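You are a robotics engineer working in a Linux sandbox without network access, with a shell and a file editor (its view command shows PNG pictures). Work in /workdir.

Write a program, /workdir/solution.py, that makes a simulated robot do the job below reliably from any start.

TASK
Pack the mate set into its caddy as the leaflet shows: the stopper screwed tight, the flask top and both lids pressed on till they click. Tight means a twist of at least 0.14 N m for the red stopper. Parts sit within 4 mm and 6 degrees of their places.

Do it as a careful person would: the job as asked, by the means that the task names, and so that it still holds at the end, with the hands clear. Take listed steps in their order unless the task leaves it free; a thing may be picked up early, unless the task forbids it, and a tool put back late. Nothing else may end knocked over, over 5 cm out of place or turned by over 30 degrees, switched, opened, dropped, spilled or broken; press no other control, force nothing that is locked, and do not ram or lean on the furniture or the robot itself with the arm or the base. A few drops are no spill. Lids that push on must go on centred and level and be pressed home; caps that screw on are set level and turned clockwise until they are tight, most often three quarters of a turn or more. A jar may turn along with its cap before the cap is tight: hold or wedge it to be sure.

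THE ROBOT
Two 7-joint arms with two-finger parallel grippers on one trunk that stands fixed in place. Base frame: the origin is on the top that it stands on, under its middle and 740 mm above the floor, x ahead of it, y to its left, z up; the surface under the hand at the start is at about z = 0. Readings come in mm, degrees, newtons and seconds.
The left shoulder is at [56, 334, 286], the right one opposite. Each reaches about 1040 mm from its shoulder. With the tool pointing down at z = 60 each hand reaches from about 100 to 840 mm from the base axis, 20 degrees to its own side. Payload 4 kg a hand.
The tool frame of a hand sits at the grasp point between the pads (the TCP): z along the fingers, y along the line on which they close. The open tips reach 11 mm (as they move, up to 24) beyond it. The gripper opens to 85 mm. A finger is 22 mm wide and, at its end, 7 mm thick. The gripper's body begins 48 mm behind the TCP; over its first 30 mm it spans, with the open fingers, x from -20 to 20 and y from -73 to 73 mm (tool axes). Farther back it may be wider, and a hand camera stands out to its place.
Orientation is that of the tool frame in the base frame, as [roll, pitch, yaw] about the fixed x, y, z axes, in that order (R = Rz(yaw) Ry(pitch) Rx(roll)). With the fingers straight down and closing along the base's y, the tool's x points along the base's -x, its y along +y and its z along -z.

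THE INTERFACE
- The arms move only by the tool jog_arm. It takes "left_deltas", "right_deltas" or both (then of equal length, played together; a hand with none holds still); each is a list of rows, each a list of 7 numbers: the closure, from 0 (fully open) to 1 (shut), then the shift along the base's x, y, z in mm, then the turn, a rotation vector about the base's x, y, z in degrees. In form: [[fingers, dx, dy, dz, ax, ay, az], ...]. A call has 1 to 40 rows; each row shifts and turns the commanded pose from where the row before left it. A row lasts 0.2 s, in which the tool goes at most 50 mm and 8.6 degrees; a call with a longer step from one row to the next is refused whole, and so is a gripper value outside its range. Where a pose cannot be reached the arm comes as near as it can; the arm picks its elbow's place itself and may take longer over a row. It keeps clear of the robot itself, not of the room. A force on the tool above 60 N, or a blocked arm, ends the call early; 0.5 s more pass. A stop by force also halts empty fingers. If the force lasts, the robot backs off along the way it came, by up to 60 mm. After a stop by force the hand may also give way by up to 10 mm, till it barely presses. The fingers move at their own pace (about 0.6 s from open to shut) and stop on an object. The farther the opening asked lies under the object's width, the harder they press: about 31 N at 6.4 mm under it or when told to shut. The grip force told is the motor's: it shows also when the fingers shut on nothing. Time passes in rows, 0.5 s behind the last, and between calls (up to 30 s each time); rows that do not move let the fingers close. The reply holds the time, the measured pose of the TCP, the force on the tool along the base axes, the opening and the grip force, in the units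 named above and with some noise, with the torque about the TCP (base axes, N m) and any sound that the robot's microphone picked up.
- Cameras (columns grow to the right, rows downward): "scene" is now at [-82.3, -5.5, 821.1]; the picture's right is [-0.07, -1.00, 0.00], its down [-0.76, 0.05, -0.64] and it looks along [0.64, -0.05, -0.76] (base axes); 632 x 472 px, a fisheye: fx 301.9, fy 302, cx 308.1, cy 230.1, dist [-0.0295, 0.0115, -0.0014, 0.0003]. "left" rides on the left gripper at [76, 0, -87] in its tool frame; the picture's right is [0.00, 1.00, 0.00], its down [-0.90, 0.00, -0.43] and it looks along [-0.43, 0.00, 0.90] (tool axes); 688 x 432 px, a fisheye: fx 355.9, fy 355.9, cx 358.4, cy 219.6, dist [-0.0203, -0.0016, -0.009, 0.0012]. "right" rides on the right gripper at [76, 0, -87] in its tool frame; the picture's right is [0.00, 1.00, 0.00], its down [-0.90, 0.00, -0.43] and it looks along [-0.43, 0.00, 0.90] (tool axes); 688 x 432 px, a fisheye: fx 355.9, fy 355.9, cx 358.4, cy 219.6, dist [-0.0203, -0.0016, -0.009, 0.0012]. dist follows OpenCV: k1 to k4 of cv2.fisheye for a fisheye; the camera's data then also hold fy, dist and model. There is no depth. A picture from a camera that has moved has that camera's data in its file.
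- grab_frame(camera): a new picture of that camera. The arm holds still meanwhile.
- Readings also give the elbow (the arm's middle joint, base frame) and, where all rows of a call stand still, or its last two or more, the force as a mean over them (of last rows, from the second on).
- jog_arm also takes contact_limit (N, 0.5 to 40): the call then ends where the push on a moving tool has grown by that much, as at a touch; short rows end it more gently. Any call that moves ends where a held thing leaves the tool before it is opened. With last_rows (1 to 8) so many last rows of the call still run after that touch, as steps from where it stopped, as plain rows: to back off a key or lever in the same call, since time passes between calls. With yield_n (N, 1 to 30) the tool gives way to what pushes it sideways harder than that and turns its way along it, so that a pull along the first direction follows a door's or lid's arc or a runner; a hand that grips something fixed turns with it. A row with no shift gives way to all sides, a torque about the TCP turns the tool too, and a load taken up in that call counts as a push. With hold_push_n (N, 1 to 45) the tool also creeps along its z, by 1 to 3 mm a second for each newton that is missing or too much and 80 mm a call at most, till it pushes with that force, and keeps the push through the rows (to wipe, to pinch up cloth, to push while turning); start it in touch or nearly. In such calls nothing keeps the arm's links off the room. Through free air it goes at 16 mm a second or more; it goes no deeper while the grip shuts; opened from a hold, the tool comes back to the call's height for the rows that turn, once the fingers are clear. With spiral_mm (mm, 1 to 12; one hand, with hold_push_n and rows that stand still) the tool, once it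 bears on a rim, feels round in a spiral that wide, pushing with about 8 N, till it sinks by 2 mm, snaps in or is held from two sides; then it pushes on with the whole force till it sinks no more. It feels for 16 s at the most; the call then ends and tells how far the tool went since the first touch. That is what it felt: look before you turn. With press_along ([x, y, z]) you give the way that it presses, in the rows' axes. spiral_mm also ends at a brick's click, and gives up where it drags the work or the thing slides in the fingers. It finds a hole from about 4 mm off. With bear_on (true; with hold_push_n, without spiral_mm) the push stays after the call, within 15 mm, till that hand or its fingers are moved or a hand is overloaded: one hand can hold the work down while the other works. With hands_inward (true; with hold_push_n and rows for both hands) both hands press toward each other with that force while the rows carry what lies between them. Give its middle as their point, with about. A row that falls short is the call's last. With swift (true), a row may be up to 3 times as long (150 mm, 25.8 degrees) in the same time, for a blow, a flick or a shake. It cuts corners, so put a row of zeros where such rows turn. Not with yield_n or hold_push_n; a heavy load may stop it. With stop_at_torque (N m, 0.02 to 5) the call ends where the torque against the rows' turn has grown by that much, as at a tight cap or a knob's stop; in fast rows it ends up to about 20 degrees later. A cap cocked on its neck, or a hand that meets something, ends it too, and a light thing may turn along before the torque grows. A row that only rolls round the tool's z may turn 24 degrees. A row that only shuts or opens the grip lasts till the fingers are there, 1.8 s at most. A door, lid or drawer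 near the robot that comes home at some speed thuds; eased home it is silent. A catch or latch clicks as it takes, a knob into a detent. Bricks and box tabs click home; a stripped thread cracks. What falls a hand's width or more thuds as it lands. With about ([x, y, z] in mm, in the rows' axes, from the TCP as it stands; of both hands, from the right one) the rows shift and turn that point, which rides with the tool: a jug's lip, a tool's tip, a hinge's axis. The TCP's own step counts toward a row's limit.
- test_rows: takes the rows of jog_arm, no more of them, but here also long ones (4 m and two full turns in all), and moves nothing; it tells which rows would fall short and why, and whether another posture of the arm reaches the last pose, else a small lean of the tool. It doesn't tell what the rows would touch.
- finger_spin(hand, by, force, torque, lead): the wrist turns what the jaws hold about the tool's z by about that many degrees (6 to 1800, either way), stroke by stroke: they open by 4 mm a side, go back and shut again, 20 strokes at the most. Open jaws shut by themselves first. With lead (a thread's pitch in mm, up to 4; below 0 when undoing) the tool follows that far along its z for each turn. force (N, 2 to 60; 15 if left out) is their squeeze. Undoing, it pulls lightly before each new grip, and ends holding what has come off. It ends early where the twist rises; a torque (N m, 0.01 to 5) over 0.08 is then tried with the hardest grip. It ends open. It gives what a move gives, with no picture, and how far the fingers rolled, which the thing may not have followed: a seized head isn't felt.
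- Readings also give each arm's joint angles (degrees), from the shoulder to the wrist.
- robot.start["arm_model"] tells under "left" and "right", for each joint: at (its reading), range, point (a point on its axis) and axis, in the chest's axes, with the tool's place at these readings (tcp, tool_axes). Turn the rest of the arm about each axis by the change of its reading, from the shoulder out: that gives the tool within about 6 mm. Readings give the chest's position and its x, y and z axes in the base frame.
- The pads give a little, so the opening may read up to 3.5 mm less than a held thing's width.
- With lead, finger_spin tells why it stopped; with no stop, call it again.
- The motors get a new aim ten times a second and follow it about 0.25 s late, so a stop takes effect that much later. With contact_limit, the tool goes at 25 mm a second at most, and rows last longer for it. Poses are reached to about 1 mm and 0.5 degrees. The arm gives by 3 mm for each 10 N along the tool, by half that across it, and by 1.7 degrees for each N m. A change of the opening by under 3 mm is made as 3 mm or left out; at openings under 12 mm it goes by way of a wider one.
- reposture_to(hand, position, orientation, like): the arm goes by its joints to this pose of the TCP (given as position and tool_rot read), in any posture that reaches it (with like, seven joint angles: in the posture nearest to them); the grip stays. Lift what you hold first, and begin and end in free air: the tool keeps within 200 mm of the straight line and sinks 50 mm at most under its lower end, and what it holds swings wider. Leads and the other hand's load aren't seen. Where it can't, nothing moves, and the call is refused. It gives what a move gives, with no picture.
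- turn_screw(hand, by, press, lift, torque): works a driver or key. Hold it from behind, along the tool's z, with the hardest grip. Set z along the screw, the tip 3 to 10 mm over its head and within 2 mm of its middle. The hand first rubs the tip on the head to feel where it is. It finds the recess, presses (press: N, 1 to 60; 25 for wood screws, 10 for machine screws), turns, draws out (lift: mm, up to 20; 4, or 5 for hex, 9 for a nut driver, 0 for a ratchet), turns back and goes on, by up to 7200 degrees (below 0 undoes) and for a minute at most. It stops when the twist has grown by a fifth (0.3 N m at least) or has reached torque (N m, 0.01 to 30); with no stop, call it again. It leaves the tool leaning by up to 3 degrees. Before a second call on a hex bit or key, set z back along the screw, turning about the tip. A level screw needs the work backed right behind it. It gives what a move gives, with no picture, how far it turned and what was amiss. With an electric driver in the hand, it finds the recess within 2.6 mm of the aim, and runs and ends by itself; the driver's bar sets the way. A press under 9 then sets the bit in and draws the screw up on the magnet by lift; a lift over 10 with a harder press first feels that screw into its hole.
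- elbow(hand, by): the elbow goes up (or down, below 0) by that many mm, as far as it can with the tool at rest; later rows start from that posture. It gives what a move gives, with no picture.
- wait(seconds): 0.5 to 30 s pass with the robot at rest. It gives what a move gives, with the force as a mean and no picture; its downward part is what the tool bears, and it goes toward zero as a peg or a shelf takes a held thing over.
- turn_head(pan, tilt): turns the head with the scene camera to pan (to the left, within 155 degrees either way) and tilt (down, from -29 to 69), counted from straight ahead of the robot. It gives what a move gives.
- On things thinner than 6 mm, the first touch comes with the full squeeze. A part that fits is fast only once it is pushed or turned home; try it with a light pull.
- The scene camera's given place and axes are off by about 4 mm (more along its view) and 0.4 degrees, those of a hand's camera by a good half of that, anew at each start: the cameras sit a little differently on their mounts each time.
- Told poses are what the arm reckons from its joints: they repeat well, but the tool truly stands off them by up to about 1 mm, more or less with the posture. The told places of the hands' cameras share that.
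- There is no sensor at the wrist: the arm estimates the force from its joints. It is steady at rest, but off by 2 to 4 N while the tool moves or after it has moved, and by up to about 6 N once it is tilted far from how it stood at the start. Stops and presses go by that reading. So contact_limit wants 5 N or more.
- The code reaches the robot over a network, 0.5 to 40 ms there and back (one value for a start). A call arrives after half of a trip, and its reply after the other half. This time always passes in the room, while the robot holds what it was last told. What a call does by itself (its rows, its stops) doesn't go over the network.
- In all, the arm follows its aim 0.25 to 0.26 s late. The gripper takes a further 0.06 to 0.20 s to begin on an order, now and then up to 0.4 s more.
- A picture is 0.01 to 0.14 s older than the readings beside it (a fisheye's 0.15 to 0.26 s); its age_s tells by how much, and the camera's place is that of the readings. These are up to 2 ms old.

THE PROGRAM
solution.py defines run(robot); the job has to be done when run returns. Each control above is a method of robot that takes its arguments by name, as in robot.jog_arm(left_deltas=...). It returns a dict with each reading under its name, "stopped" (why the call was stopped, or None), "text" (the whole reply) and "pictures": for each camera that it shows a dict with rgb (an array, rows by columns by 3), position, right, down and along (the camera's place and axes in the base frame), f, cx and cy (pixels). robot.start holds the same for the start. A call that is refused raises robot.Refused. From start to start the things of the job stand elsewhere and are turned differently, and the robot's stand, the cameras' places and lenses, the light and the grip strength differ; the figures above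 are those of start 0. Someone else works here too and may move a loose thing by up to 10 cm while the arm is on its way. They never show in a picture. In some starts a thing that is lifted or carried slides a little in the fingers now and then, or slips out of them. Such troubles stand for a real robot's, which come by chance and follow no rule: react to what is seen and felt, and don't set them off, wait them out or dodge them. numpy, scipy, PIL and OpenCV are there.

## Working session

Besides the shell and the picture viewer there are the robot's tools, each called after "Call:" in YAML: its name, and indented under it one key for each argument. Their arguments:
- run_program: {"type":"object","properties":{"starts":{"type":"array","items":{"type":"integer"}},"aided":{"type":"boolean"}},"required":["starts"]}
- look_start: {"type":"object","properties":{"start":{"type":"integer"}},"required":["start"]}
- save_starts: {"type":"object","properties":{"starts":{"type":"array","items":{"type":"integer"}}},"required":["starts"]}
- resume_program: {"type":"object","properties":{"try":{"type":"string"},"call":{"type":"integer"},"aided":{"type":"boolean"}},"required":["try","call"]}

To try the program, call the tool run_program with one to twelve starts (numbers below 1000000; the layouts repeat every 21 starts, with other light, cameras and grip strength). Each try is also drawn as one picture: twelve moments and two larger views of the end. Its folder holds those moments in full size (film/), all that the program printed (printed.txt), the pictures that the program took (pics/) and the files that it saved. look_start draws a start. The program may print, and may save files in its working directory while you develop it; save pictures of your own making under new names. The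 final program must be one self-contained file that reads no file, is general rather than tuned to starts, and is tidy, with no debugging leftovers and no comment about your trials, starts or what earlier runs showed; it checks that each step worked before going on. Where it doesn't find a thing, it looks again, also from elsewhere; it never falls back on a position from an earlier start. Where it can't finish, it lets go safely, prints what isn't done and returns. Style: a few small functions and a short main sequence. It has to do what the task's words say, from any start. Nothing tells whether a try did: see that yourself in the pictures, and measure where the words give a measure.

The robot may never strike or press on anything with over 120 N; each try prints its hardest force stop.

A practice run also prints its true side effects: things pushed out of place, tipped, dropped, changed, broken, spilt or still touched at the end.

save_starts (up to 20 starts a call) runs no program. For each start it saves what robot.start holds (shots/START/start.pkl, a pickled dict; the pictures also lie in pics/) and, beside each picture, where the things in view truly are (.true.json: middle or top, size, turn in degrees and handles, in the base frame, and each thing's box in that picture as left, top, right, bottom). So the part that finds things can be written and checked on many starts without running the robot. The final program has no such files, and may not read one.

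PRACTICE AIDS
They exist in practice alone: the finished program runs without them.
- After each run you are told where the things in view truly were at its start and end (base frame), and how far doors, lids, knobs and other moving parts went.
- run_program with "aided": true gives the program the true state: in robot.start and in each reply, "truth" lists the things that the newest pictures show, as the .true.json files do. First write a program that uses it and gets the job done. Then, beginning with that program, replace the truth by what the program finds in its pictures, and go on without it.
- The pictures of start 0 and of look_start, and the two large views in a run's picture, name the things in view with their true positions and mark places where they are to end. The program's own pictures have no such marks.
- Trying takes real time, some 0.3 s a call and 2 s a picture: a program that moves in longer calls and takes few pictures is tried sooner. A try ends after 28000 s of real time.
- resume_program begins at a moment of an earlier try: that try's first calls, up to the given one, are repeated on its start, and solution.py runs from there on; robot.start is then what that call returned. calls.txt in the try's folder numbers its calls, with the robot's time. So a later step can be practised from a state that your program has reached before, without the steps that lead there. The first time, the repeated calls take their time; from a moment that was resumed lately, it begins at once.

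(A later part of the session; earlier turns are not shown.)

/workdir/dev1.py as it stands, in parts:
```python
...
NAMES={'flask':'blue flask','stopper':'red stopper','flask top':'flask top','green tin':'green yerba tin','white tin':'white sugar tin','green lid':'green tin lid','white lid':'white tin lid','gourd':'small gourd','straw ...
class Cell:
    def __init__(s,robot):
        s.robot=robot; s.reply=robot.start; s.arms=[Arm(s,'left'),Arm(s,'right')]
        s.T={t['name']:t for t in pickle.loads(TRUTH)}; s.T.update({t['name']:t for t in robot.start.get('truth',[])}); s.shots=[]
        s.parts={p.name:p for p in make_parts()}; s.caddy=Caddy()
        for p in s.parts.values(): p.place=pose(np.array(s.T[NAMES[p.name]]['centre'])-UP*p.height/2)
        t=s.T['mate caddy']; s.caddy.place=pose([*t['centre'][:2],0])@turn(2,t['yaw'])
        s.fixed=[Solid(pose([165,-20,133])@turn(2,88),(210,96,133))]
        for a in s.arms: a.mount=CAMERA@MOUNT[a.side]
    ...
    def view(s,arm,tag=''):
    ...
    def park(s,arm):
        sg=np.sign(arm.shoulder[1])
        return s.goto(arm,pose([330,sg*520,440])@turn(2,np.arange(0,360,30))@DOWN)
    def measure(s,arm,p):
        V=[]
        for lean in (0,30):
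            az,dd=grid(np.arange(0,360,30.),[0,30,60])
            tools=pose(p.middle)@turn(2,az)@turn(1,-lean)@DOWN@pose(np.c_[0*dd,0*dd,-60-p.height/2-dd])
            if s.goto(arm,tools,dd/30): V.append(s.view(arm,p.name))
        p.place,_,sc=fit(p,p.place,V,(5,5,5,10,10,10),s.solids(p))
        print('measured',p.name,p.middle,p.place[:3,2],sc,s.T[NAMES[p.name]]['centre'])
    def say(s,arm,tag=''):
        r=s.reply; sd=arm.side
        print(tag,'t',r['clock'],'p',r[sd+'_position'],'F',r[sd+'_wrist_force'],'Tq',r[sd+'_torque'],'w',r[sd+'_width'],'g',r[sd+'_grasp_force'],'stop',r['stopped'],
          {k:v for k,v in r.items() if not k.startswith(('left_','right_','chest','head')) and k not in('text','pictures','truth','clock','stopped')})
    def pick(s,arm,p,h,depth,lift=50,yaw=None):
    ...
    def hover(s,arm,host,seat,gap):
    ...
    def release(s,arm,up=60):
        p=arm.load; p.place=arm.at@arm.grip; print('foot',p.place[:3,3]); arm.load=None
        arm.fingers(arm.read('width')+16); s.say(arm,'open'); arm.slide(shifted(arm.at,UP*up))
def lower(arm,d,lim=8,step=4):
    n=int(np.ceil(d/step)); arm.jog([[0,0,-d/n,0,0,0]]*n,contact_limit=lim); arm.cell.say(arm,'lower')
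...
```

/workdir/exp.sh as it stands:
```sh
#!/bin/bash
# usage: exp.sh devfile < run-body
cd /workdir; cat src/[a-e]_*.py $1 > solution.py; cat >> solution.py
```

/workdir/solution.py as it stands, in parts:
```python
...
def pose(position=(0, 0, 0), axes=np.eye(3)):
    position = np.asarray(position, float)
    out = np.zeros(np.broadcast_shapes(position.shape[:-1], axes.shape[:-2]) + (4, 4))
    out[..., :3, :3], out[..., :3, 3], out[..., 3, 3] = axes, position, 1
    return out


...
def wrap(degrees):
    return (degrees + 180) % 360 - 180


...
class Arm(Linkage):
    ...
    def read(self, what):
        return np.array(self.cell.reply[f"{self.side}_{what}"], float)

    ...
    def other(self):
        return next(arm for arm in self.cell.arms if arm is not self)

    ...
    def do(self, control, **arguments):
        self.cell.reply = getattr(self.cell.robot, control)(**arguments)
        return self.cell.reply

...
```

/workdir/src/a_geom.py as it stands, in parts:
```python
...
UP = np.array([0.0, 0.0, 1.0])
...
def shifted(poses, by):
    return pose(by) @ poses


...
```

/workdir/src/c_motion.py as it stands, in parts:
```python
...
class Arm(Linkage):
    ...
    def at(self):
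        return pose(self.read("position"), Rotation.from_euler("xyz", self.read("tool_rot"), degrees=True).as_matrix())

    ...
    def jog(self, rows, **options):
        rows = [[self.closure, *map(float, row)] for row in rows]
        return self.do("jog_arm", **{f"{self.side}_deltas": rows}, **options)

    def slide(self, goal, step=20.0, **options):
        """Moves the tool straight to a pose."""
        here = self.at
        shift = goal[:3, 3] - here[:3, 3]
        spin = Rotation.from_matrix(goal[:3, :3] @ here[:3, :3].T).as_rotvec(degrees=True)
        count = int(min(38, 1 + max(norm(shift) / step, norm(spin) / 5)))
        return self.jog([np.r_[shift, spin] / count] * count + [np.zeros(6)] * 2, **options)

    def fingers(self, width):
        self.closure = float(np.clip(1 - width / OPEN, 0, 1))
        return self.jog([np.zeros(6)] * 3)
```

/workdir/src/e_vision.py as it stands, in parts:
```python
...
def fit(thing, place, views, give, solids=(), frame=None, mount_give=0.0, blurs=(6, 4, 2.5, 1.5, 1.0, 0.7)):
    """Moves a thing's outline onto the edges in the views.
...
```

```bash
cd /workdir && sed -n 60,80p runs/010_start4/calls.txt
./exp.sh dev1.py <<'EOF'
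def tr(c,R):
    r=c.robot.grab_frame(camera='right'); T={t['name']:t for t in r['truth']}
    a,b=T['red stopper'],T['blue flask']
    print('   rel',wrap(a['yaw']-b['yaw']),'flask',b['yaw'],a['foot_top_z'],'Tq',R.read('torque')[2],'L',R.other.read('torque')[2],'tool',R.read('tool_rot')[2],R.read('position')[2],'F',R.read('wrist_force'),c.reply['stopped'],[(k,v) for k,v in c.reply.items() if 'sound' in k or 'hear' in k])
def extra(c): print({k:v for k,v in c.reply.items() if not k.startswith(('left_','right_','chest','head')) and k not in('text','pictures','truth')})
def run(robot):
    c=Cell(robot); L,R=c.arms; P=c.parts; F=P['flask']; F.place=pose([338.4,-63.2,12])
    L.closure=1.0; R.closure=1-52/85
    c.reply=robot.wait(seconds=.5); tr(c,R)
    for k in range(3):
        R.do('finger_spin',hand='right',by=1300,force=25,torque=0.3,lead=4); extra(c); print(c.reply['text'][:600]); tr(c,R)
EOF
```

```text
60 83.9 s grab_frame
61 85.3 s jog_arm
62 86.6 s jog_arm
63 87.7 s wait
64 88.7 s wait
65 88.7 s grab_frame
66 90.1 s jog_arm
67 91.2 s jog_arm
68 93.2 s reposture_to
69 95.3 s reposture_to
70 97.3 s reposture_to
71 99.8 s jog_arm
72 101.3 s jog_arm
73 103.5 s jog_arm
74 105.0 s jog_arm
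75 111.5 s jog_arm
76 111.6 s grab_frame
77 113.1 s jog_arm
78 117.2 s jog_arm
79 118.5 s jog_arm
80 123.0 s jog_arm
```

Call:
resume_program:
  try: "010_start4"
  call: 72
  aided: true

```text
start 4: the program ran to its end; ended at 208 s after 8 calls; force stops 0; side effects: mt flask is still touched; picture: runs/014_start4/film.png
truly, at the start (base frame, mm): mate caddy middle [436.0, -15.0, 23.0], turned 30.0 degrees; blue flask middle [357.0, -374.0, 91.0], turned -131.0 degrees; green yerba tin middle [401.0, 239.0, 58.0], turned 8.0 degrees; white sugar tin middle [402.0, 356.0, 51.0], turned -145.0 degrees; small gourd middle [339.0, -223.0, 47.0], turned 79.0 degrees; metal straw middle [341.0, 306.0, 92.0], turned 80.0 degrees; straw brush middle [353.0, 362.0, 83.0], turned 80.0 degrees; red stopper middle [543.0, -280.0, 23.0], turned 18.0 degrees; flask top middle [473.0, -378.0, 35.0], turned 90.0 degrees; green tin lid middle [562.0, 402.0, 19.0], turned 46.0 degrees; white tin lid middle [498.0, 198.0, 20.0], turned -54.0 degrees; tin board middle [430.0, 321.0, 19.0], turned 80.0 degrees; flask board middle [427.0, -287.0, 4.0], turned 84.0 degrees
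truly, at the end (base frame, mm): mate caddy middle [436.0, -15.0, 23.0], turned 30.0 degrees; blue flask middle [339.0, -62.0, 95.0], turned -122.0 degrees; green yerba tin middle [401.0, 239.0, 58.0], turned 8.0 degrees; white sugar tin middle [402.0, 356.0, 51.0], turned -145.0 degrees; small gourd middle [339.0, -223.0, 47.0], turned 79.0 degrees; metal straw middle [341.0, 306.0, 92.0], turned 80.0 degrees; straw brush middle [353.0, 362.0, 83.0], turned 80.0 degrees; red stopper middle [339.0, -62.0, 179.0], turned -122.0 degrees; flask top middle [473.0, -378.0, 35.0], turned 90.0 degrees; green tin lid middle [562.0, 402.0, 19.0], turned 46.0 degrees; white tin lid middle [498.0, 198.0, 20.0], turned -54.0 degrees; mate set leaflet middle [164.0, 48.0, 133.0], turned 91.0 degrees; flask board middle [427.0, -287.0, 4.0], turned 84.0 degrees; tin board middle [430.0, 321.0, 19.0], turned 80.0 degrees
pped': None, 'clock': 173.4, 'fingers rolled': 900.0, 'strokes': 6}
clock: 173.4
left_position: [339.0, -63.0, 112.6]
left_tool_rot: [-179.4, -79.7, -150.5]
left_wrist_force: [-1.2, 0.0, 2.2]
left_mean force: [-1.32, 0.13, 2.36]
left_torque: [0.17, -0.53, 0.64]
left_width: 57.7
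left_grasp_force: 34.8
left_joint angles: [1.7, 84.0, -50.9, 68.9, -15.0, 82.9, 122.7]
left_elbow: [478.0, 325.0, 335.0]
right_position: [339.3, -62.7, 203.5]
right_tool_rot: [179.9, -1.5, -178.9]
right_wrist_force: [-0.3, 0.1, -0.8]
right_mean force: [-0.48, 0.28, -0.63]
right_torque: [0.08, 0.04, 0.09]
right_width: 51.4
right_grasp_force: 0.0
right_joint angles: [95.2, 40.8, 86.2, 107
   rel 1.0 flask -117.0 [164.0, 193.0] Tq 0.09 L 0.64 tool -178.9 203.5 F [-0.3  0.1 -0.8] None []
{'stopped': 'the twist at the wrist rose to the torque asked for', 'clock': 195.3, 'fingers rolled': 2.0, 'strokes': 2}
clock: 195.3
left_position: [338.6, -62.7, 112.4]
left_tool_rot: [179.9, -79.9, -149.8]
left_wrist_force: [-2.6, 0.2, 1.2]
left_mean force: [-2.98, 0.49, 1.18]
left_torque: [0.22, -0.29, 0.59]
left_width: 57.4
left_grasp_force: 33.8
left_joint angles: [1.7, 84.1, -50.9, 68.9, -15.1, 83.0, 122.6]
left_elbow: [478.0, 325.8, 333.9]
right_position: [339.4, -62.3, 203.2]
right_tool_rot: [-179.8, 1.5, -5.2]
right_wrist_force: [-0.4, -1.5, 0.3]
right_mean force: [-0.29, -1.52, 0.25]
right_torque: [0.28, 0.04, -0.05]
right_width: 51.4
right_grasp_force: 0.1
right_joint angles: [69.7, 19.7, 35.8, 106.6
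   rel 0.0 flask -121.0 [164.0, 193.0] Tq -0.05 L 0.59 tool -5.2 203.2 F [-0.4 -1.5  0.3] the twist at the wrist rose to the torque asked for []
{'stopped': 'the twist at the wrist rose to the torque asked for', 'clock': 207.5, 'fingers rolled': 2.0, 'strokes': 2}
clock: 207.5
left_position: [338.5, -62.7, 112.5]
left_tool_rot: [179.9, -79.9, -149.7]
left_wrist_force: [-3.3, 0.7, 1.1]
left_mean force: [-3.33, 1.08, 1.38]
left_torque: [-0.06, -0.36, 0.75]
left_width: 57.0
left_grasp_force: 33.9
left_joint angles: [1.6, 84.1, -50.9, 69.0, -15.1, 83.0, 122.6]
left_elbow: [478.0, 325.8, 333.9]
right_position: [339.5, -61.8, 203.6]
right_tool_rot: [-179.9, 1.3, -9.6]
right_wrist_force: [-1.1, 0.2, -1.2]
right_mean force: [-1.11, -0.02, -1.31]
right_torque: [0.05, -0.18, -0.03]
right_width: 51.4
right_grasp_force: 0.0
right_joint angles: [70.0, 19.7, 36.0, 10
   rel 0.0 flask -122.0 [164.0, 193.0] Tq -0.03 L 0.75 tool -9.6 203.6 F [-1.1  0.2 -1.2] the twist at the wrist rose to the torque asked for []
```

```bash
cd /workdir && cat runs/014_start4/printed.txt | cut -c1-500 | grep -v '^left_\|^right_'; tail -8 runs/014_start4/calls.txt
```

```text
   rel -180.0 flask -117.0 [174.0, 203.0] Tq -0.17 L 0.55 tool 0.9 213.0 F [0.5 0.7 0.1] None []
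{'stopped': None, 'clock': 173.4, 'fingers rolled': 900.0, 'strokes': 6}
clock: 173.4
   rel 1.0 flask -117.0 [164.0, 193.0] Tq 0.09 L 0.64 tool -178.9 203.5 F [-0.3  0.1 -0.8] None []
{'stopped': 'the twist at the wrist rose to the torque asked for', 'clock': 195.3, 'fingers rolled': 2.0, 'strokes': 2}
clock: 195.3
   rel 0.0 flask -121.0 [164.0, 193.0] Tq -0.05 L 0.59 tool -5.2 203.2 F [-0.4 -1.5  0.3] the twist at the wrist rose to the torque asked for []
{'stopped': 'the twist at the wrist rose to the torque asked for', 'clock': 207.5, 'fingers rolled': 2.0, 'strokes': 2}
clock: 207.5
   rel 0.0 flask -122.0 [164.0, 193.0] Tq -0.03 L 0.75 tool -9.6 203.6 F [-1.1  0.2 -1.2] the twist at the wrist rose to the torque asked for []
73 102.4 s wait
74 102.4 s grab_frame
75 173.4 s finger_spin
76 173.4 s grab_frame
77 195.3 s finger_spin
78 195.3 s grab_frame
79 207.5 s finger_spin
80 207.5 s grab_frame
```

```bash
cd /workdir && sed -i 's/pose(\[165,-20,133\])@turn(2,88)/pose([164,48,133])@turn(2,91)/' dev1.py && ./exp.sh dev1.py <<'EOF'
def tt(c,arm,*names):
    r=c.robot.grab_frame(camera=arm.side); T={t['name']:t for t in r['truth']}
    for n in names: t=T.get(NAMES[n]); print('    TRUE',n,t and (t['centre'],t['tilt'],t['foot_top_z']))
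def press(c,arm,name,n=14,step=1.5):
    for k in range(n):
        arm.jog([[0,0,-step,0,0,0]]+[[0]*6]*3); c.say(arm,'press'); 
        if k%3==0: tt(c,arm,name)
        if arm.read('wrist_force')[2]>48 or c.reply['stopped']: break
    tt(c,arm,name)
def run(robot):
    c=Cell(robot); L,R=c.arms; P=c.parts; F=P['flask']; F.place=pose([338.6,-62.8,12]); P['stopper'].place=pose([338.6,-62.8,164])
    L.closure=1.0; R.closure=1-52/85
    c.reply=robot.wait(seconds=.5)
    L.fingers(85); L.slide(L.at@pose(-UP*80)); R.slide(shifted(R.at,UP*60)); c.park(L)
    T=P['flask top']; c.measure(R,T); c.caddy.place,_,sc=fit(c.caddy,c.caddy.place,[c.view(R)],(2,2,.5,.1,.1,1))
    R.fingers(85); c.pick(R,T,35,14,lift=60)
    g=c.hover(R,F,pose(UP*181),25); lower(R,50); tt(c,R,'flask top')
    press(c,R,'flask top'); print(c.reply['text'][-400:])
    R.jog([[0,0,2,0,0,0]]*5+[[0]*6]*3); c.say(R); c.release(R); tt(c,R,'flask top','flask'); c.park(R)
    for name,h,lid in (('green tin',72,'green lid'),('white tin',58,'white lid')):
        p=P[name]; c.measure(L,p); c.pick(L,p,h,8,lift=60); x,y,_=c.caddy.POCKETS[name]
        c.hover(L,c.caddy,pose([x,y,46]),30); lower(L,50); tt(c,L,name); L.jog([[0,0,1,0,0,0]]+[[0]*6]*3); c.release(L)
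    pickle.dump(c.shots,open('e15.pkl','wb'))
EOF
```

```text
(no output)
```

Call:
resume_program:
  try: "014_start4"
  call: 80
  aided: true

```text
start 4: the program ran to its end; ended at 385 s after 119 calls; force stops 0; side effects: none; picture: runs/015_start4/film.png
truly, at the start (base frame, mm): mate caddy middle [436.0, -15.0, 23.0], turned 30.0 degrees; blue flask middle [357.0, -374.0, 91.0], turned -131.0 degrees; green yerba tin middle [401.0, 239.0, 58.0], turned 8.0 degrees; white sugar tin middle [402.0, 356.0, 51.0], turned -145.0 degrees; small gourd middle [339.0, -223.0, 47.0], turned 79.0 degrees; metal straw middle [341.0, 306.0, 92.0], turned 80.0 degrees; straw brush middle [353.0, 362.0, 83.0], turned 80.0 degrees; red stopper middle [543.0, -280.0, 23.0], turned 18.0 degrees; flask top middle [473.0, -378.0, 35.0], turned 90.0 degrees; green tin lid middle [562.0, 402.0, 19.0], turned 46.0 degrees; white tin lid middle [498.0, 198.0, 20.0], turned -54.0 degrees; tin board middle [430.0, 321.0, 19.0], turned 80.0 degrees; flask board middle [427.0, -287.0, 4.0], turned 84.0 degrees
truly, at the end (base frame, mm): mate caddy middle [436.0, -15.0, 23.0], turned 30.0 degrees; blue flask middle [339.0, -63.0, 95.0], turned -123.0 degrees; green yerba tin middle [398.0, -24.0, 62.0], turned 158.0 degrees; white sugar tin middle [454.0, 13.0, 55.0], turned 124.0 degrees; small gourd middle [339.0, -223.0, 47.0], turned 79.0 degrees; metal straw middle [341.0, 306.0, 92.0], turned 80.0 degrees; straw brush middle [353.0, 362.0, 83.0], turned 80.0 degrees; flask top middle [339.0, -63.0, 179.0], turned 148.0 degrees; green tin lid middle [562.0, 402.0, 19.0], turned 46.0 degrees; white tin lid middle [498.0, 198.0, 20.0], turned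 -54.0 degrees; mate set leaflet middle [164.0, 48.0, 133.0], turned 91.0 degrees; flask board middle [427.0, -287.0, 4.0], turned 84.0 degrees; tin board middle [430.0, 321.0, 19.0], turned 80.0 degrees; sky-blue t-shirt middle [284.0, -573.0, 32.0], its own corners (two of the hem, then the upper outer ends) [[280.0, -494.0, 1.0], [288.0, -566.0, 1.0], [186.0, -622.0, 1.0], [361.0, -518.0, 1.0]], the middle of its top edge [262.0, -657.0, 5.0], 20% lying open
 the tool changed by as much as was asked; the commanded pose now lies on the row's line, as far along as the tool got {"left joints allow a turn about the tool's z of": [80.0, -360.0], 'stopped in row 12 (left hand)': "the force on the tool changed by as much as was asked; the commanded pose now lies on the row's line, as far along as the tool got"}
    TRUE green tin ([398.0, -24.0, 62.0], 0, [12.0, 112.0])
foot [398.86 -24.36  13.29]
open t 335.8 p [398.7, -24.2, 97.5] F [-0.4, -0.6, 0.0] Tq [0.11, -0.08, 0.07] w 67.7 g 0.0 stop None {"left joints allow a turn about the tool's z of": [80.0, -360.0]}
measured white tin [401.76 355.98  51.65] [ 0. -0.  1.] 0.7155034669620072 [402.0, 356.0, 51.0]
pick white tin 330.0 1.3055998849068688 11.217786228033589
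at grasp t 363.5 p [401.5, 355.5, 82.1] F [0.4, 0.2, -1.2] Tq [0.03, 0.07, 0.02] w 62.5 g 0.0 stop None {"left joints allow a turn about the tool's z of": [360.0, -100.0]}
err [-0.3  -0.37  0.49]
closed t 365.0 p [401.7, 355.8, 82.4] F [-0.1, -1.5, -1.1] Tq [0.15, 0.04, 0.03] w 43.7 g 34.7 stop None {"left joints allow a turn about the tool's z of": [360.0, -100.0]}
[ 0.55  0.29 73.25] [-0.01 -0.   -1.  ]
lifted t 367.2 p [401.9, 355.4, 142.5] F [-0.2, -1.0, -2.4] Tq [0.18, 0.02, 0.04] w 43.7 g 34.5 stop None {"left joints allow a turn about the tool's z of": [360.0, -110.0]}
inhand [ 0.12  0.1  74.08] [-0.  0. -1.] 0.7198349539763497
hover 240.0 1.6128843613763308 19.18127192053094
inhand [-0.15 -0.18 74.65] [-0.02  0.01 -1.  ] 0.70718627876802
host [436.39 -15.07   0.07] 0.9374702273950957
inhand [-0.85 -0.49 76.49] [-0.02  0.   -1.  ] 0.6446641683966834
host [436.35 -15.06   0.04] 0.9286124722193125
err [ 0.1  -0.15  3.21] [ 37.3  36.6  -0.4  90.3  -1.1  52.5 -96.6]
lower t 380.4 p [455.1, 14.7, 86.8] F [-1.7, -0.8, -0.2] Tq [0.11, -0.07, 0.02] w 43.7 g 34.4 stop stopped in row 13 (left hand): the force on the tool changed by as much as was asked; the commanded pose now lies on the row's line, as far along as the tool got {"left joints allow a turn about the tool's z of": [320.0, -120.0], 'stopped in row 13 (left hand)': "the force on the tool changed by as much as was asked; the commanded pose now lies on the row's line, as far along as the tool got"}
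    TRUE white tin ([455.0, 14.0, 55.0], 1, [12.0, 98.0])
foot [453.75  12.6   10.45]
open t 383.3 p [455.8, 15.4, 87.5] F [0.8, 0.2, -1.2] Tq [-0.05, 0.02, -0.09] w 59.6 g 0.1 stop None {"left joints allow a turn about the tool's z of": [320.0, -120.0]}
```

```bash
cd /workdir && cat runs/015_start4/printed.txt | cut -c1-300 ; ls runs/015_start4
```

```text
measured flask top [ 472.73 -377.95   35.18] [0. 0. 1.] 0.8015962734920064 [473.0, -378.0, 35.0]
pick flask top 120.0 0.35548931880846363 34.24201991274712
at grasp t 239.5 p [472.1, -378.0, 48.9] F [-1.6, -0.4, -1.3] Tq [0.12, 0.01, -0.04] w 76.2 g 0.0 stop None {"right joints allow a turn about the tool's z of": [180.0, -290.0]}
err [-0.65 -0.1  -0.55]
closed t 241.0 p [472.1, -378.0, 49.0] F [-1.1, 0.0, -1.1] Tq [0.02, 0.07, -0.05] w 58.1 g 34.5 stop None {"right joints allow a turn about the tool's z of": [180.0, -290.0]}
[ 0.27 -0.56 40.32] [-0. -0. -1.]
lifted t 243.1 p [472.2, -378.5, 109.4] F [-1.4, 0.1, -1.2] Tq [0.08, -0.03, 0.02] w 58.1 g 34.8 stop None {"right joints allow a turn about the tool's z of": [180.0, -290.0]}
inhand [ 0.11 -0.11 39.79] [ 0. -0. -1.] 0.8941947432546709
hover 60.0 0.4613295043170407 22.782858994940582
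inhand [ 0.11 -0.14 39.79] [ 0. -0. -1.] 0.8881641628077589
host [338.62 -62.4   12.14] 0.8429871423409122
inhand [ 0.1  -0.14 39.79] [ 0. -0. -1.] 0.896263404314712
host [338.59 -62.41  12.17] 0.807902808789466
err [0.31 0.2  3.24] [ 43.1  14.9  -0.7 102.9   0.2  62.2 -44.2]
lower t 258.2 p [338.2, -62.6, 194.2] F [-0.6, -0.5, 2.4] Tq [0.13, 0.09, 0.06] w 58.1 g 34.6 stop stopped in row 13 (right hand): the force on the tool changed by as much as was asked; the commanded pose now lies on the row's line, as far along as the tool got {"right joints allow a turn about the 
    TRUE flask top ([339.0, -63.0, 180.0], 0, [153.0, 206.0])
press t 259.6 p [338.2, -62.6, 194.2] F [-0.9, -0.9, 4.3] Tq [0.13, 0.09, 0.06] w 58.1 g 34.4 stop None {"right joints allow a turn about the tool's z of": [200.0, -290.0]}
    TRUE flask top ([339.0, -63.0, 180.0], 0, [153.0, 206.0])
press t 261.0 p [338.5, -62.3, 194.1] F [-1.3, -1.3, 8.4] Tq [0.11, 0.12, 0.06] w 58.1 g 34.9 stop None {"right joints allow a turn about the tool's z of": [200.0, -290.0]}
press t 262.3 p [338.7, -62.2, 194.0] F [-2.0, -1.8, 10.7] Tq [0.09, 0.13, 0.06] w 58.1 g 35.1 stop None {"right joints allow a turn about the tool's z of": [200.0, -290.0]}
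press t 263.6 p [338.5, -62.2, 193.9] F [-1.0, -1.3, 13.9] Tq [0.01, 0.21, 0.06] w 58.1 g 34.9 stop None {"right joints allow a turn about the tool's z of": [200.0, -290.0]}
    TRUE flask top ([339.0, -62.0, 180.0], 0, [153.0, 206.0])
press t 265.0 p [338.7, -62.3, 193.9] F [-2.7, -1.6, 16.3] Tq [0.02, 0.24, 0.07] w 58.1 g 35.1 stop None {"right joints allow a turn about the tool's z of": [200.0, -290.0]}
press t 266.4 p [338.6, -62.2, 193.8] F [-2.3, -2.3, 20.3] Tq [-0.03, 0.25, 0.06] w 58.1 g 35.2 stop None {"right joints allow a turn about the tool's z of": [200.0, -290.0]}
press t 267.7 p [338.6, -62.1, 193.8] F [-2.7, -2.8, 22.4] Tq [-0.04, 0.25, 0.06] w 58.1 g 34.6 stop None {"right joints allow a turn about the tool's z of": [200.0, -290.0]}
    TRUE flask top ([339.0, -62.0, 180.0], 0, [153.0, 206.0])
press t 269.1 p [338.6, -61.9, 192.3] F [-2.3, -3.0, 24.1] Tq [-0.17, 0.39, 0.03] w 58.1 g 35.1 stop None {"right joints allow a turn about the tool's z of": [200.0, -290.0], 'heard': 'snap'}
press t 270.4 p [338.7, -61.9, 192.0] F [-2.5, -3.1, 25.8] Tq [-0.2, 0.38, 0.02] w 58.1 g 34.6 stop None {"right joints allow a turn about the tool's z of": [200.0, -290.0]}
press t 271.7 p [339.1, -62.3, 188.7] F [-2.2, -1.5, 20.9] Tq [-0.24, 0.0, -0.06] w 58.1 g 34.8 stop None {"right joints allow a turn about the tool's z of": [200.0, -290.0]}
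    TRUE flask top ([339.0, -62.0, 179.0], 0, [152.0, 205.0])
press t 273.1 p [339.1, -62.2, 188.7] F [-2.9, -1.8, 24.1] Tq [-0.26, 0.06, -0.09] w 58.1 g 34.4 stop None {"right joints allow a turn about the tool's z of": [200.0, -290.0]}
press t 274.4 p [339.1, -62.2, 188.7] F [-3.4, -2.2, 26.3] Tq [-0.29, 0.06, -0.09] w 58.1 g 35.4 stop None {"right joints allow a turn about the tool's z of": [200.0, -290.0]}
press t 275.8 p [339.3, -62.1, 183.9] F [-1.9, 0.1, 20.3] Tq [-0.46, 0.11, 0.08] w 58.1 g 34.4 stop None {"right joints allow a turn about the tool's z of": [200.0, -290.0]}
    TRUE flask top ([339.0, -62.0, 179.0], 0, [152.0, 205.0])
press t 277.1 p [339.4, -62.1, 183.9] F [-3.2, -0.6, 23.8] Tq [-0.46, 0.13, 0.06] w 58.1 g 34.7 stop None {"right joints allow a turn about the tool's z of": [200.0, -290.0]}
    TRUE flask top ([339.0, -62.0, 179.0], 0, [152.0, 205.0])
: [-3.21, -0.65, 23.81]
right_torque: [-0.46, 0.13, 0.06]
right_width: 58.1
right_grasp_force: 34.7
right_joint angles: [43.0, 18.8, -0.8, 108.6, 0.4, 52.2, -44.4]
right_elbow: [163.1, -242.1, 683.8]
right joints allow a turn about the tool's z of: [200.0, -290.0]
chest position: [-0.2, -0.1, 285.8]
chest axes: [[1.0, 0.0, 0.0003], [0.0, 1.0, 0.0], [-0.0003, 0.0, 1.0]]
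head pan, tilt: [-6.7, 50.5]
 t 279.3 p [338.8, -62.7, 183.8] F [0.9, 3.3, 3.8] Tq [-0.21, -0.2, 0.07] w 58.1 g 35.1 stop None {"right joints allow a turn about the tool's z of": [200.0, -290.0]}
foot [339.11 -62.42 144.01]
open t 280.7 p [337.9, -62.4, 182.9] F [0.5, 2.3, 1.6] Tq [-0.22, 0.13, 0.06] w 74.7 g 0.1 stop None {"right joints allow a turn about the tool's z of": [200.0, -290.0]}
    TRUE flask top ([339.0, -63.0, 179.0], 0, [152.0, 205.0])
    TRUE flask ([339.0, -63.0, 95.0], 0, [12.0, 177.0])
measured green tin [400.63 238.72  57.87] [0. 0. 1.] 0.7254745278886995 [401.0, 239.0, 58.0]
pick green tin 195.0 0.9523690329575953 25.21866234209991
at grasp t 309.5 p [400.5, 239.3, 92.5] F [0.3, -0.5, 0.8] Tq [0.11, 0.09, -0.03] w 70.3 g 0.1 stop None {"left joints allow a turn about the tool's z of": [270.0, -220.0]}
err [-0.18  0.53 -0.42]
closed t 311.1 p [400.5, 239.3, 92.6] F [-0.1, -1.4, -0.3] Tq [0.18, 0.03, -0.01] w 51.4 g 34.6 stop None {"left joints allow a turn about the tool's z of": [270.0, -220.0]}
[-0.11  1.23 84.72] [ 0.   -0.01 -1.  ]
lifted t 313.2 p [401.0, 239.3, 152.5] F [-0.8, -0.4, -2.2] Tq [0.07, -0.16, -0.1] w 51.4 g 34.3 stop None {"left joints allow a turn about the tool's z of": [280.0, -220.0]}
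inhand [-0.    0.55 83.87] [ 0. -0. -1.] 0.7220930803268174
hover 120.0 5.807160857485541 2.586899255189479
inhand [ 0.17  0.7  84.03] [ 0.   -0.01 -1.  ] 0.7386073080703154
host [436.03 -15.81   0.09] 0.9069805989544819
inhand [ 0.22  0.67 84.21] [ 0.   -0.01 -1.  ] 0.7076413545832764
host [436.04 -15.85   0.18] 0.9044427828046125
err [-0.34  0.22  2.7 ] [ 43.3  34.5  -3.9  92.9   2.3  52.2 146.9]
lower t 332.8 p [398.6, -24.0, 96.7] F [-0.6, -0.4, 0.7] Tq [0.23, -0.02, 0.05] w 51.4 g 34.7 stop stopped in row 12 (left hand): the force on the tool changed by as much as was asked; the commanded pose now lies on the row's line, as far along as the tool got {"left joints allow a turn about the to
    TRUE green tin ([398.0, -24.0, 62.0], 0, [12.0, 112.0])
foot [398.86 -24.36  13.29]
open t 335.8 p [398.7, -24.2, 97.5] F [-0.4, -0.6, 0.0] Tq [0.11, -0.08, 0.07] w 67.7 g 0.0 stop None {"left joints allow a turn about the tool's z of": [80.0, -360.0]}
measured white tin [401.76 355.98  51.65] [ 0. -0.  1.] 0.7155034669620072 [402.0, 356.0, 51.0]
pick white tin 330.0 1.3055998849068688 11.217786228033589
at grasp t 363.5 p [401.5, 355.5, 82.1] F [0.4, 0.2, -1.2] Tq [0.03, 0.07, 0.02] w 62.5 g 0.0 stop None {"left joints allow a turn about the tool's z of": [360.0, -100.0]}
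err [-0.3  -0.37  0.49]
closed t 365.0 p [401.7, 355.8, 82.4] F [-0.1, -1.5, -1.1] Tq [0.15, 0.04, 0.03] w 43.7 g 34.7 stop None {"left joints allow a turn about the tool's z of": [360.0, -100.0]}
[ 0.55  0.29 73.25] [-0.01 -0.   -1.  ]
lifted t 367.2 p [401.9, 355.4, 142.5] F [-0.2, -1.0, -2.4] Tq [0.18, 0.02, 0.04] w 43.7 g 34.5 stop None {"left joints allow a turn about the tool's z of": [360.0, -110.0]}
inhand [ 0.12  0.1  74.08] [-0.  0. -1.] 0.7198349539763497
hover 240.0 1.6128843613763308 19.18127192053094
inhand [-0.15 -0.18 74.65] [-0.02  0.01 -1.  ] 0.70718627876802
host [436.39 -15.07   0.07] 0.9374702273950957
inhand [-0.85 -0.49 76.49] [-0.02  0.   -1.  ] 0.6446641683966834
host [436.35 -15.06   0.04] 0.9286124722193125
err [ 0.1  -0.15  3.21] [ 37.3  36.6  -0.4  90.3  -1.1  52.5 -96.6]
lower t 380.4 p [455.1, 14.7, 86.8] F [-1.7, -0.8, -0.2] Tq [0.11, -0.07, 0.02] w 43.7 g 34.4 stop stopped in row 13 (left hand): the force on the tool changed by as much as was asked; the commanded pose now lies on the row's line, as far along as the tool got {"left joints allow a turn about the to
    TRUE white tin ([455.0, 14.0, 55.0], 1, [12.0, 98.0])
foot [453.75  12.6   10.45]
open t 383.3 p [455.8, 15.4, 87.5] F [0.8, 0.2, -1.2] Tq [-0.05, 0.02, -0.09] w 59.6 g 0.1 stop None {"left joints allow a turn about the tool's z of": [320.0, -120.0]}
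calls.txt
e15.pkl
film
film.png
pics
printed.txt
solution.py
```

```bash
cd /workdir && cp runs/015_start4/e15.pkl data/; tail -1 runs/015_start4/calls.txt
./exp.sh dev1.py <<'EOF'
def tt(c,arm,*names):
    r=c.robot.grab_frame(camera=arm.side); T={t['name']:t for t in r['truth']}
    for n in names: t=T.get(NAMES[n]); print('    TRUE',n,t and (t['centre'],t['tilt'],t['foot_top_z']))
def say(s,arm,tag=''):
    r=s.reply; sd=arm.side
    print(tag,'p',r[sd+'_position'],'F',r[sd+'_wrist_force'],'w',r[sd+'_width'],'g',r[sd+'_grasp_force'],'stop',(r['stopped'] or '')[:70],r.get('heard'))
Cell.say=say
def press(c,arm,name,n=14,step=1.5):
    for k in range(n):
        arm.jog([[0,0,-step,0,0,0]]+[[0]*6]*3); c.say(arm,'press'); 
        if arm.read('wrist_force')[2]>48 or c.reply['stopped'] or c.reply.get('heard'): break
    tt(c,arm,name)
def run(robot):
    c=Cell(robot); L,R=c.arms; P=c.parts; F=P['flask']; F.place=pose([338.6,-62.8,12]); P['stopper'].place=pose([338.6,-62.8,164]); P['flask top'].place=pose([338.6,-62.8,152])
    P['green tin'].place=pose([398.5,-24,12]); P['white tin'].place=pose([454.5,13.5,12])
    L.closure=1-60/85; R.closure=0
    c.reply=robot.wait(seconds=.5)
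    for name,lid in (('green tin','green lid'),('white tin','white lid')):
        p=P[lid]; c.measure(L,p); c.measure(L,p); c.pick(L,p,22,5,lift=60); tt(c,L,lid)
        c.hover(L,P[name],pose(UP*P[name].height),25); lower(L,30); tt(c,L,lid)
        if lid=='green lid':
            press(c,L,lid); L.jog([[0,0,2,0,0,0]]*int(L.read('wrist_force')[2]*.3/2)+[[0]*6]*3); c.say(L); c.release(L)
        else:
            c.release(L,30); tt(c,L,lid); L.fingers(0); lower(L,40); press(c,L,lid); L.slide(shifted(L.at,UP*60))
        tt(c,L,lid)
    pickle.dump(c.shots,open('e16.pkl','wb')); c.shots=[]
    for name,h,d in (('straw',125,8),('brush',138,8)):
        p=P[name]; c.measure(L,p); c.pick(L,p,h,d,lift=60); x,y,_=c.caddy.POCKETS[name]
        c.hover(L,c.caddy,pose([x,y,46]),30); lower(L,50); tt(c,L,name); L.jog([[0,0,1,0,0,0]]+[[0]*6]*3); c.release(L); tt(c,L,name)
    c.park(L)
    for name,h,d in (('gourd',70,6),):
        p=P[name]; c.measure(R,p); c.pick(R,p,h,d,lift=60); x,y,_=c.caddy.POCKETS[name]
        c.hover(R,c.caddy,pose([x,y,46]),30); lower(R,50); tt(c,R,name); R.jog([[0,0,1,0,0,0]]+[[0]*6]*3); c.release(R); tt(c,R,name)
    pickle.dump(c.shots,open('e16b.pkl','wb'))
EOF
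```

```text
199 385.0 s jog_arm
```

Call:
resume_program:
  try: "015_start4"
  call: 199
  aided: true

```text
start 4: the program ran to its end; ended at 634 s after 194 calls; force stops 0; side effects: none; picture: runs/016_start4/film.png
truly, at the start (base frame, mm): mate caddy middle [436.0, -15.0, 23.0], turned 30.0 degrees; blue flask middle [357.0, -374.0, 91.0], turned -131.0 degrees; green yerba tin middle [401.0, 239.0, 58.0], turned 8.0 degrees; white sugar tin middle [402.0, 356.0, 51.0], turned -145.0 degrees; small gourd middle [339.0, -223.0, 47.0], turned 79.0 degrees; metal straw middle [341.0, 306.0, 92.0], turned 80.0 degrees; straw brush middle [353.0, 362.0, 83.0], turned 80.0 degrees; red stopper middle [543.0, -280.0, 23.0], turned 18.0 degrees; flask top middle [473.0, -378.0, 35.0], turned 90.0 degrees; green tin lid middle [562.0, 402.0, 19.0], turned 46.0 degrees; white tin lid middle [498.0, 198.0, 20.0], turned -54.0 degrees; tin board middle [430.0, 321.0, 19.0], turned 80.0 degrees; flask board middle [427.0, -287.0, 4.0], turned 84.0 degrees
truly, at the end (base frame, mm): mate caddy middle [436.0, -15.0, 23.0], turned 30.0 degrees; blue flask middle [339.0, -63.0, 95.0], turned -123.0 degrees; green yerba tin middle [396.0, 122.0, 26.0], turned -12.0 degrees; white sugar tin middle [454.0, 13.0, 55.0], turned 124.0 degrees; small gourd middle [521.0, 41.0, 51.0], turned 128.0 degrees; metal straw middle [453.0, -49.0, 96.0], turned 35.0 degrees; straw brush middle [504.0, -18.0, 87.0], turned 49.0 degrees; flask top middle [339.0, -63.0, 179.0], turned 148.0 degrees; green tin lid middle [404.0, -14.0, 36.0], turned -30.0 degrees; white tin lid middle [454.0, 13.0, 101.0], turned -56.0 degrees; tin board middle [430.0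, 321.0, 19.0], turned 80.0 degrees; mate set leaflet middle [164.0, 48.0, 133.0], turned 91.0 degrees; flask board middle [427.0, -287.0, 4.0], turned 84.0 degrees
, -0.6, -0.5] w 27.8 g 0.1 stop  None
    TRUE straw ([453.0, -48.0, 96.0], 0, [12.0, 180.0])
measured brush [353.42 362.35  81.88] [ 0.03 -0.04  1.  ] 0.7973763517468807 [353.0, 362.0, 83.0]
pick brush 210.0 0.8642769249470231 80.11186647951403
at grasp p [356.5, 359.3, 161.4] F [0.1, 0.2, -0.3] w 30.7 g 0.0 stop  None
err [ 0.55  0.37 -0.41]
closed p [356.5, 359.3, 161.5] F [0.2, 0.3, 0.0] w 11.5 g 35.0 stop  None
[ -0.5    0.22 154.74] [-0. -0. -1.]
lifted p [356.5, 359.3, 221.8] F [-0.3, -0.4, -2.2] w 11.5 g 34.8 stop  None
inhand [  1.1    0.42 154.47] [-0.02 -0.   -1.  ] 0.8016089638881861
hover 300.0 1.8032973504745748 36.94554995396905
inhand [  1.26   0.24 154.06] [-0.02  0.   -1.  ] 0.8479095011042445
host [436.54 -15.23  -0.22] 0.92840989123188
inhand [  1.12   0.24 154.01] [-0.01  0.   -1.  ] 0.833491466882107
host [436.58 -15.11  -0.25] 0.9113098022860409
err [-0.27 -0.27  3.14] [ 37.5  40.2  -0.1  67.4  -0.6  73.4 -37.6]
lower p [507.0, -18.8, 165.5] F [1.1, -0.4, -0.7] w 11.5 g 34.9 stop stopped in row 13 (left hand): the force on the tool changed by as muc None
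    TRUE brush ([505.0, -19.0, 87.0], 1, [12.0, 162.0])
foot [505.54 -18.62  12.3 ]
open p [507.1, -18.0, 166.2] F [0.2, -0.8, -0.1] w 27.8 g 0.1 stop  None
    TRUE brush ([505.0, -18.0, 87.0], 1, [12.0, 162.0])
measured gourd [ 339.33 -223.1    48.22] [-0.01  0.01  1.  ] 0.7236649408381957 [339.0, -223.0, 47.0]
pick gourd 165.0 1.3397810545492561 38.87831935756706
at grasp p [338.9, -222.1, 94.4] F [-0.2, 0.4, 0.4] w 70.7 g 0.1 stop  None
err [-0.16  0.68  0.33]
closed p [339.1, -222.1, 94.6] F [-0.1, 1.6, -0.9] w 52.9 g 34.8 stop  None
[-0.29  0.67 85.39] [ 0. -0. -1.]
lifted p [338.8, -222.5, 154.9] F [-1.4, 0.7, -0.8] w 52.9 g 34.8 stop  None
inhand [-2.54 -0.52 84.92] [ 0.03  0.01 -1.  ] 0.7395507648651847
hover 15.0 0.6595748523736884 21.312328656867464
inhand [-2.22 -0.79 85.04] [ 0.03  0.01 -1.  ] 0.7346337787163408
host [435.26 -14.74   0.01] 0.896547712377991
inhand [-2.15 -0.85 85.55] [ 0.02  0.01 -1.  ] 0.7435017956517956
host [435.45 -15.03   0.28] 0.9025587289499936
err [-0.09  0.53  3.16] [39.4 45.7  0.4 69.8  0.7 63.2 -9.4]
lower p [521.5, 42.0, 99.0] F [-2.3, -0.7, 1.2] w 52.5 g 33.3 stop stopped in row 12 (right hand): the force on the tool changed by as mu None
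    TRUE gourd ([522.0, 41.0, 51.0], 1, [12.0, 91.0])
foot [520.38  42.03  14.12]
open p [520.5, 42.1, 99.7] F [-0.7, 2.0, 0.1] w 68.8 g 0.1 stop  None
    TRUE gourd ([521.0, 41.0, 51.0], 0, [12.0, 90.0])
```

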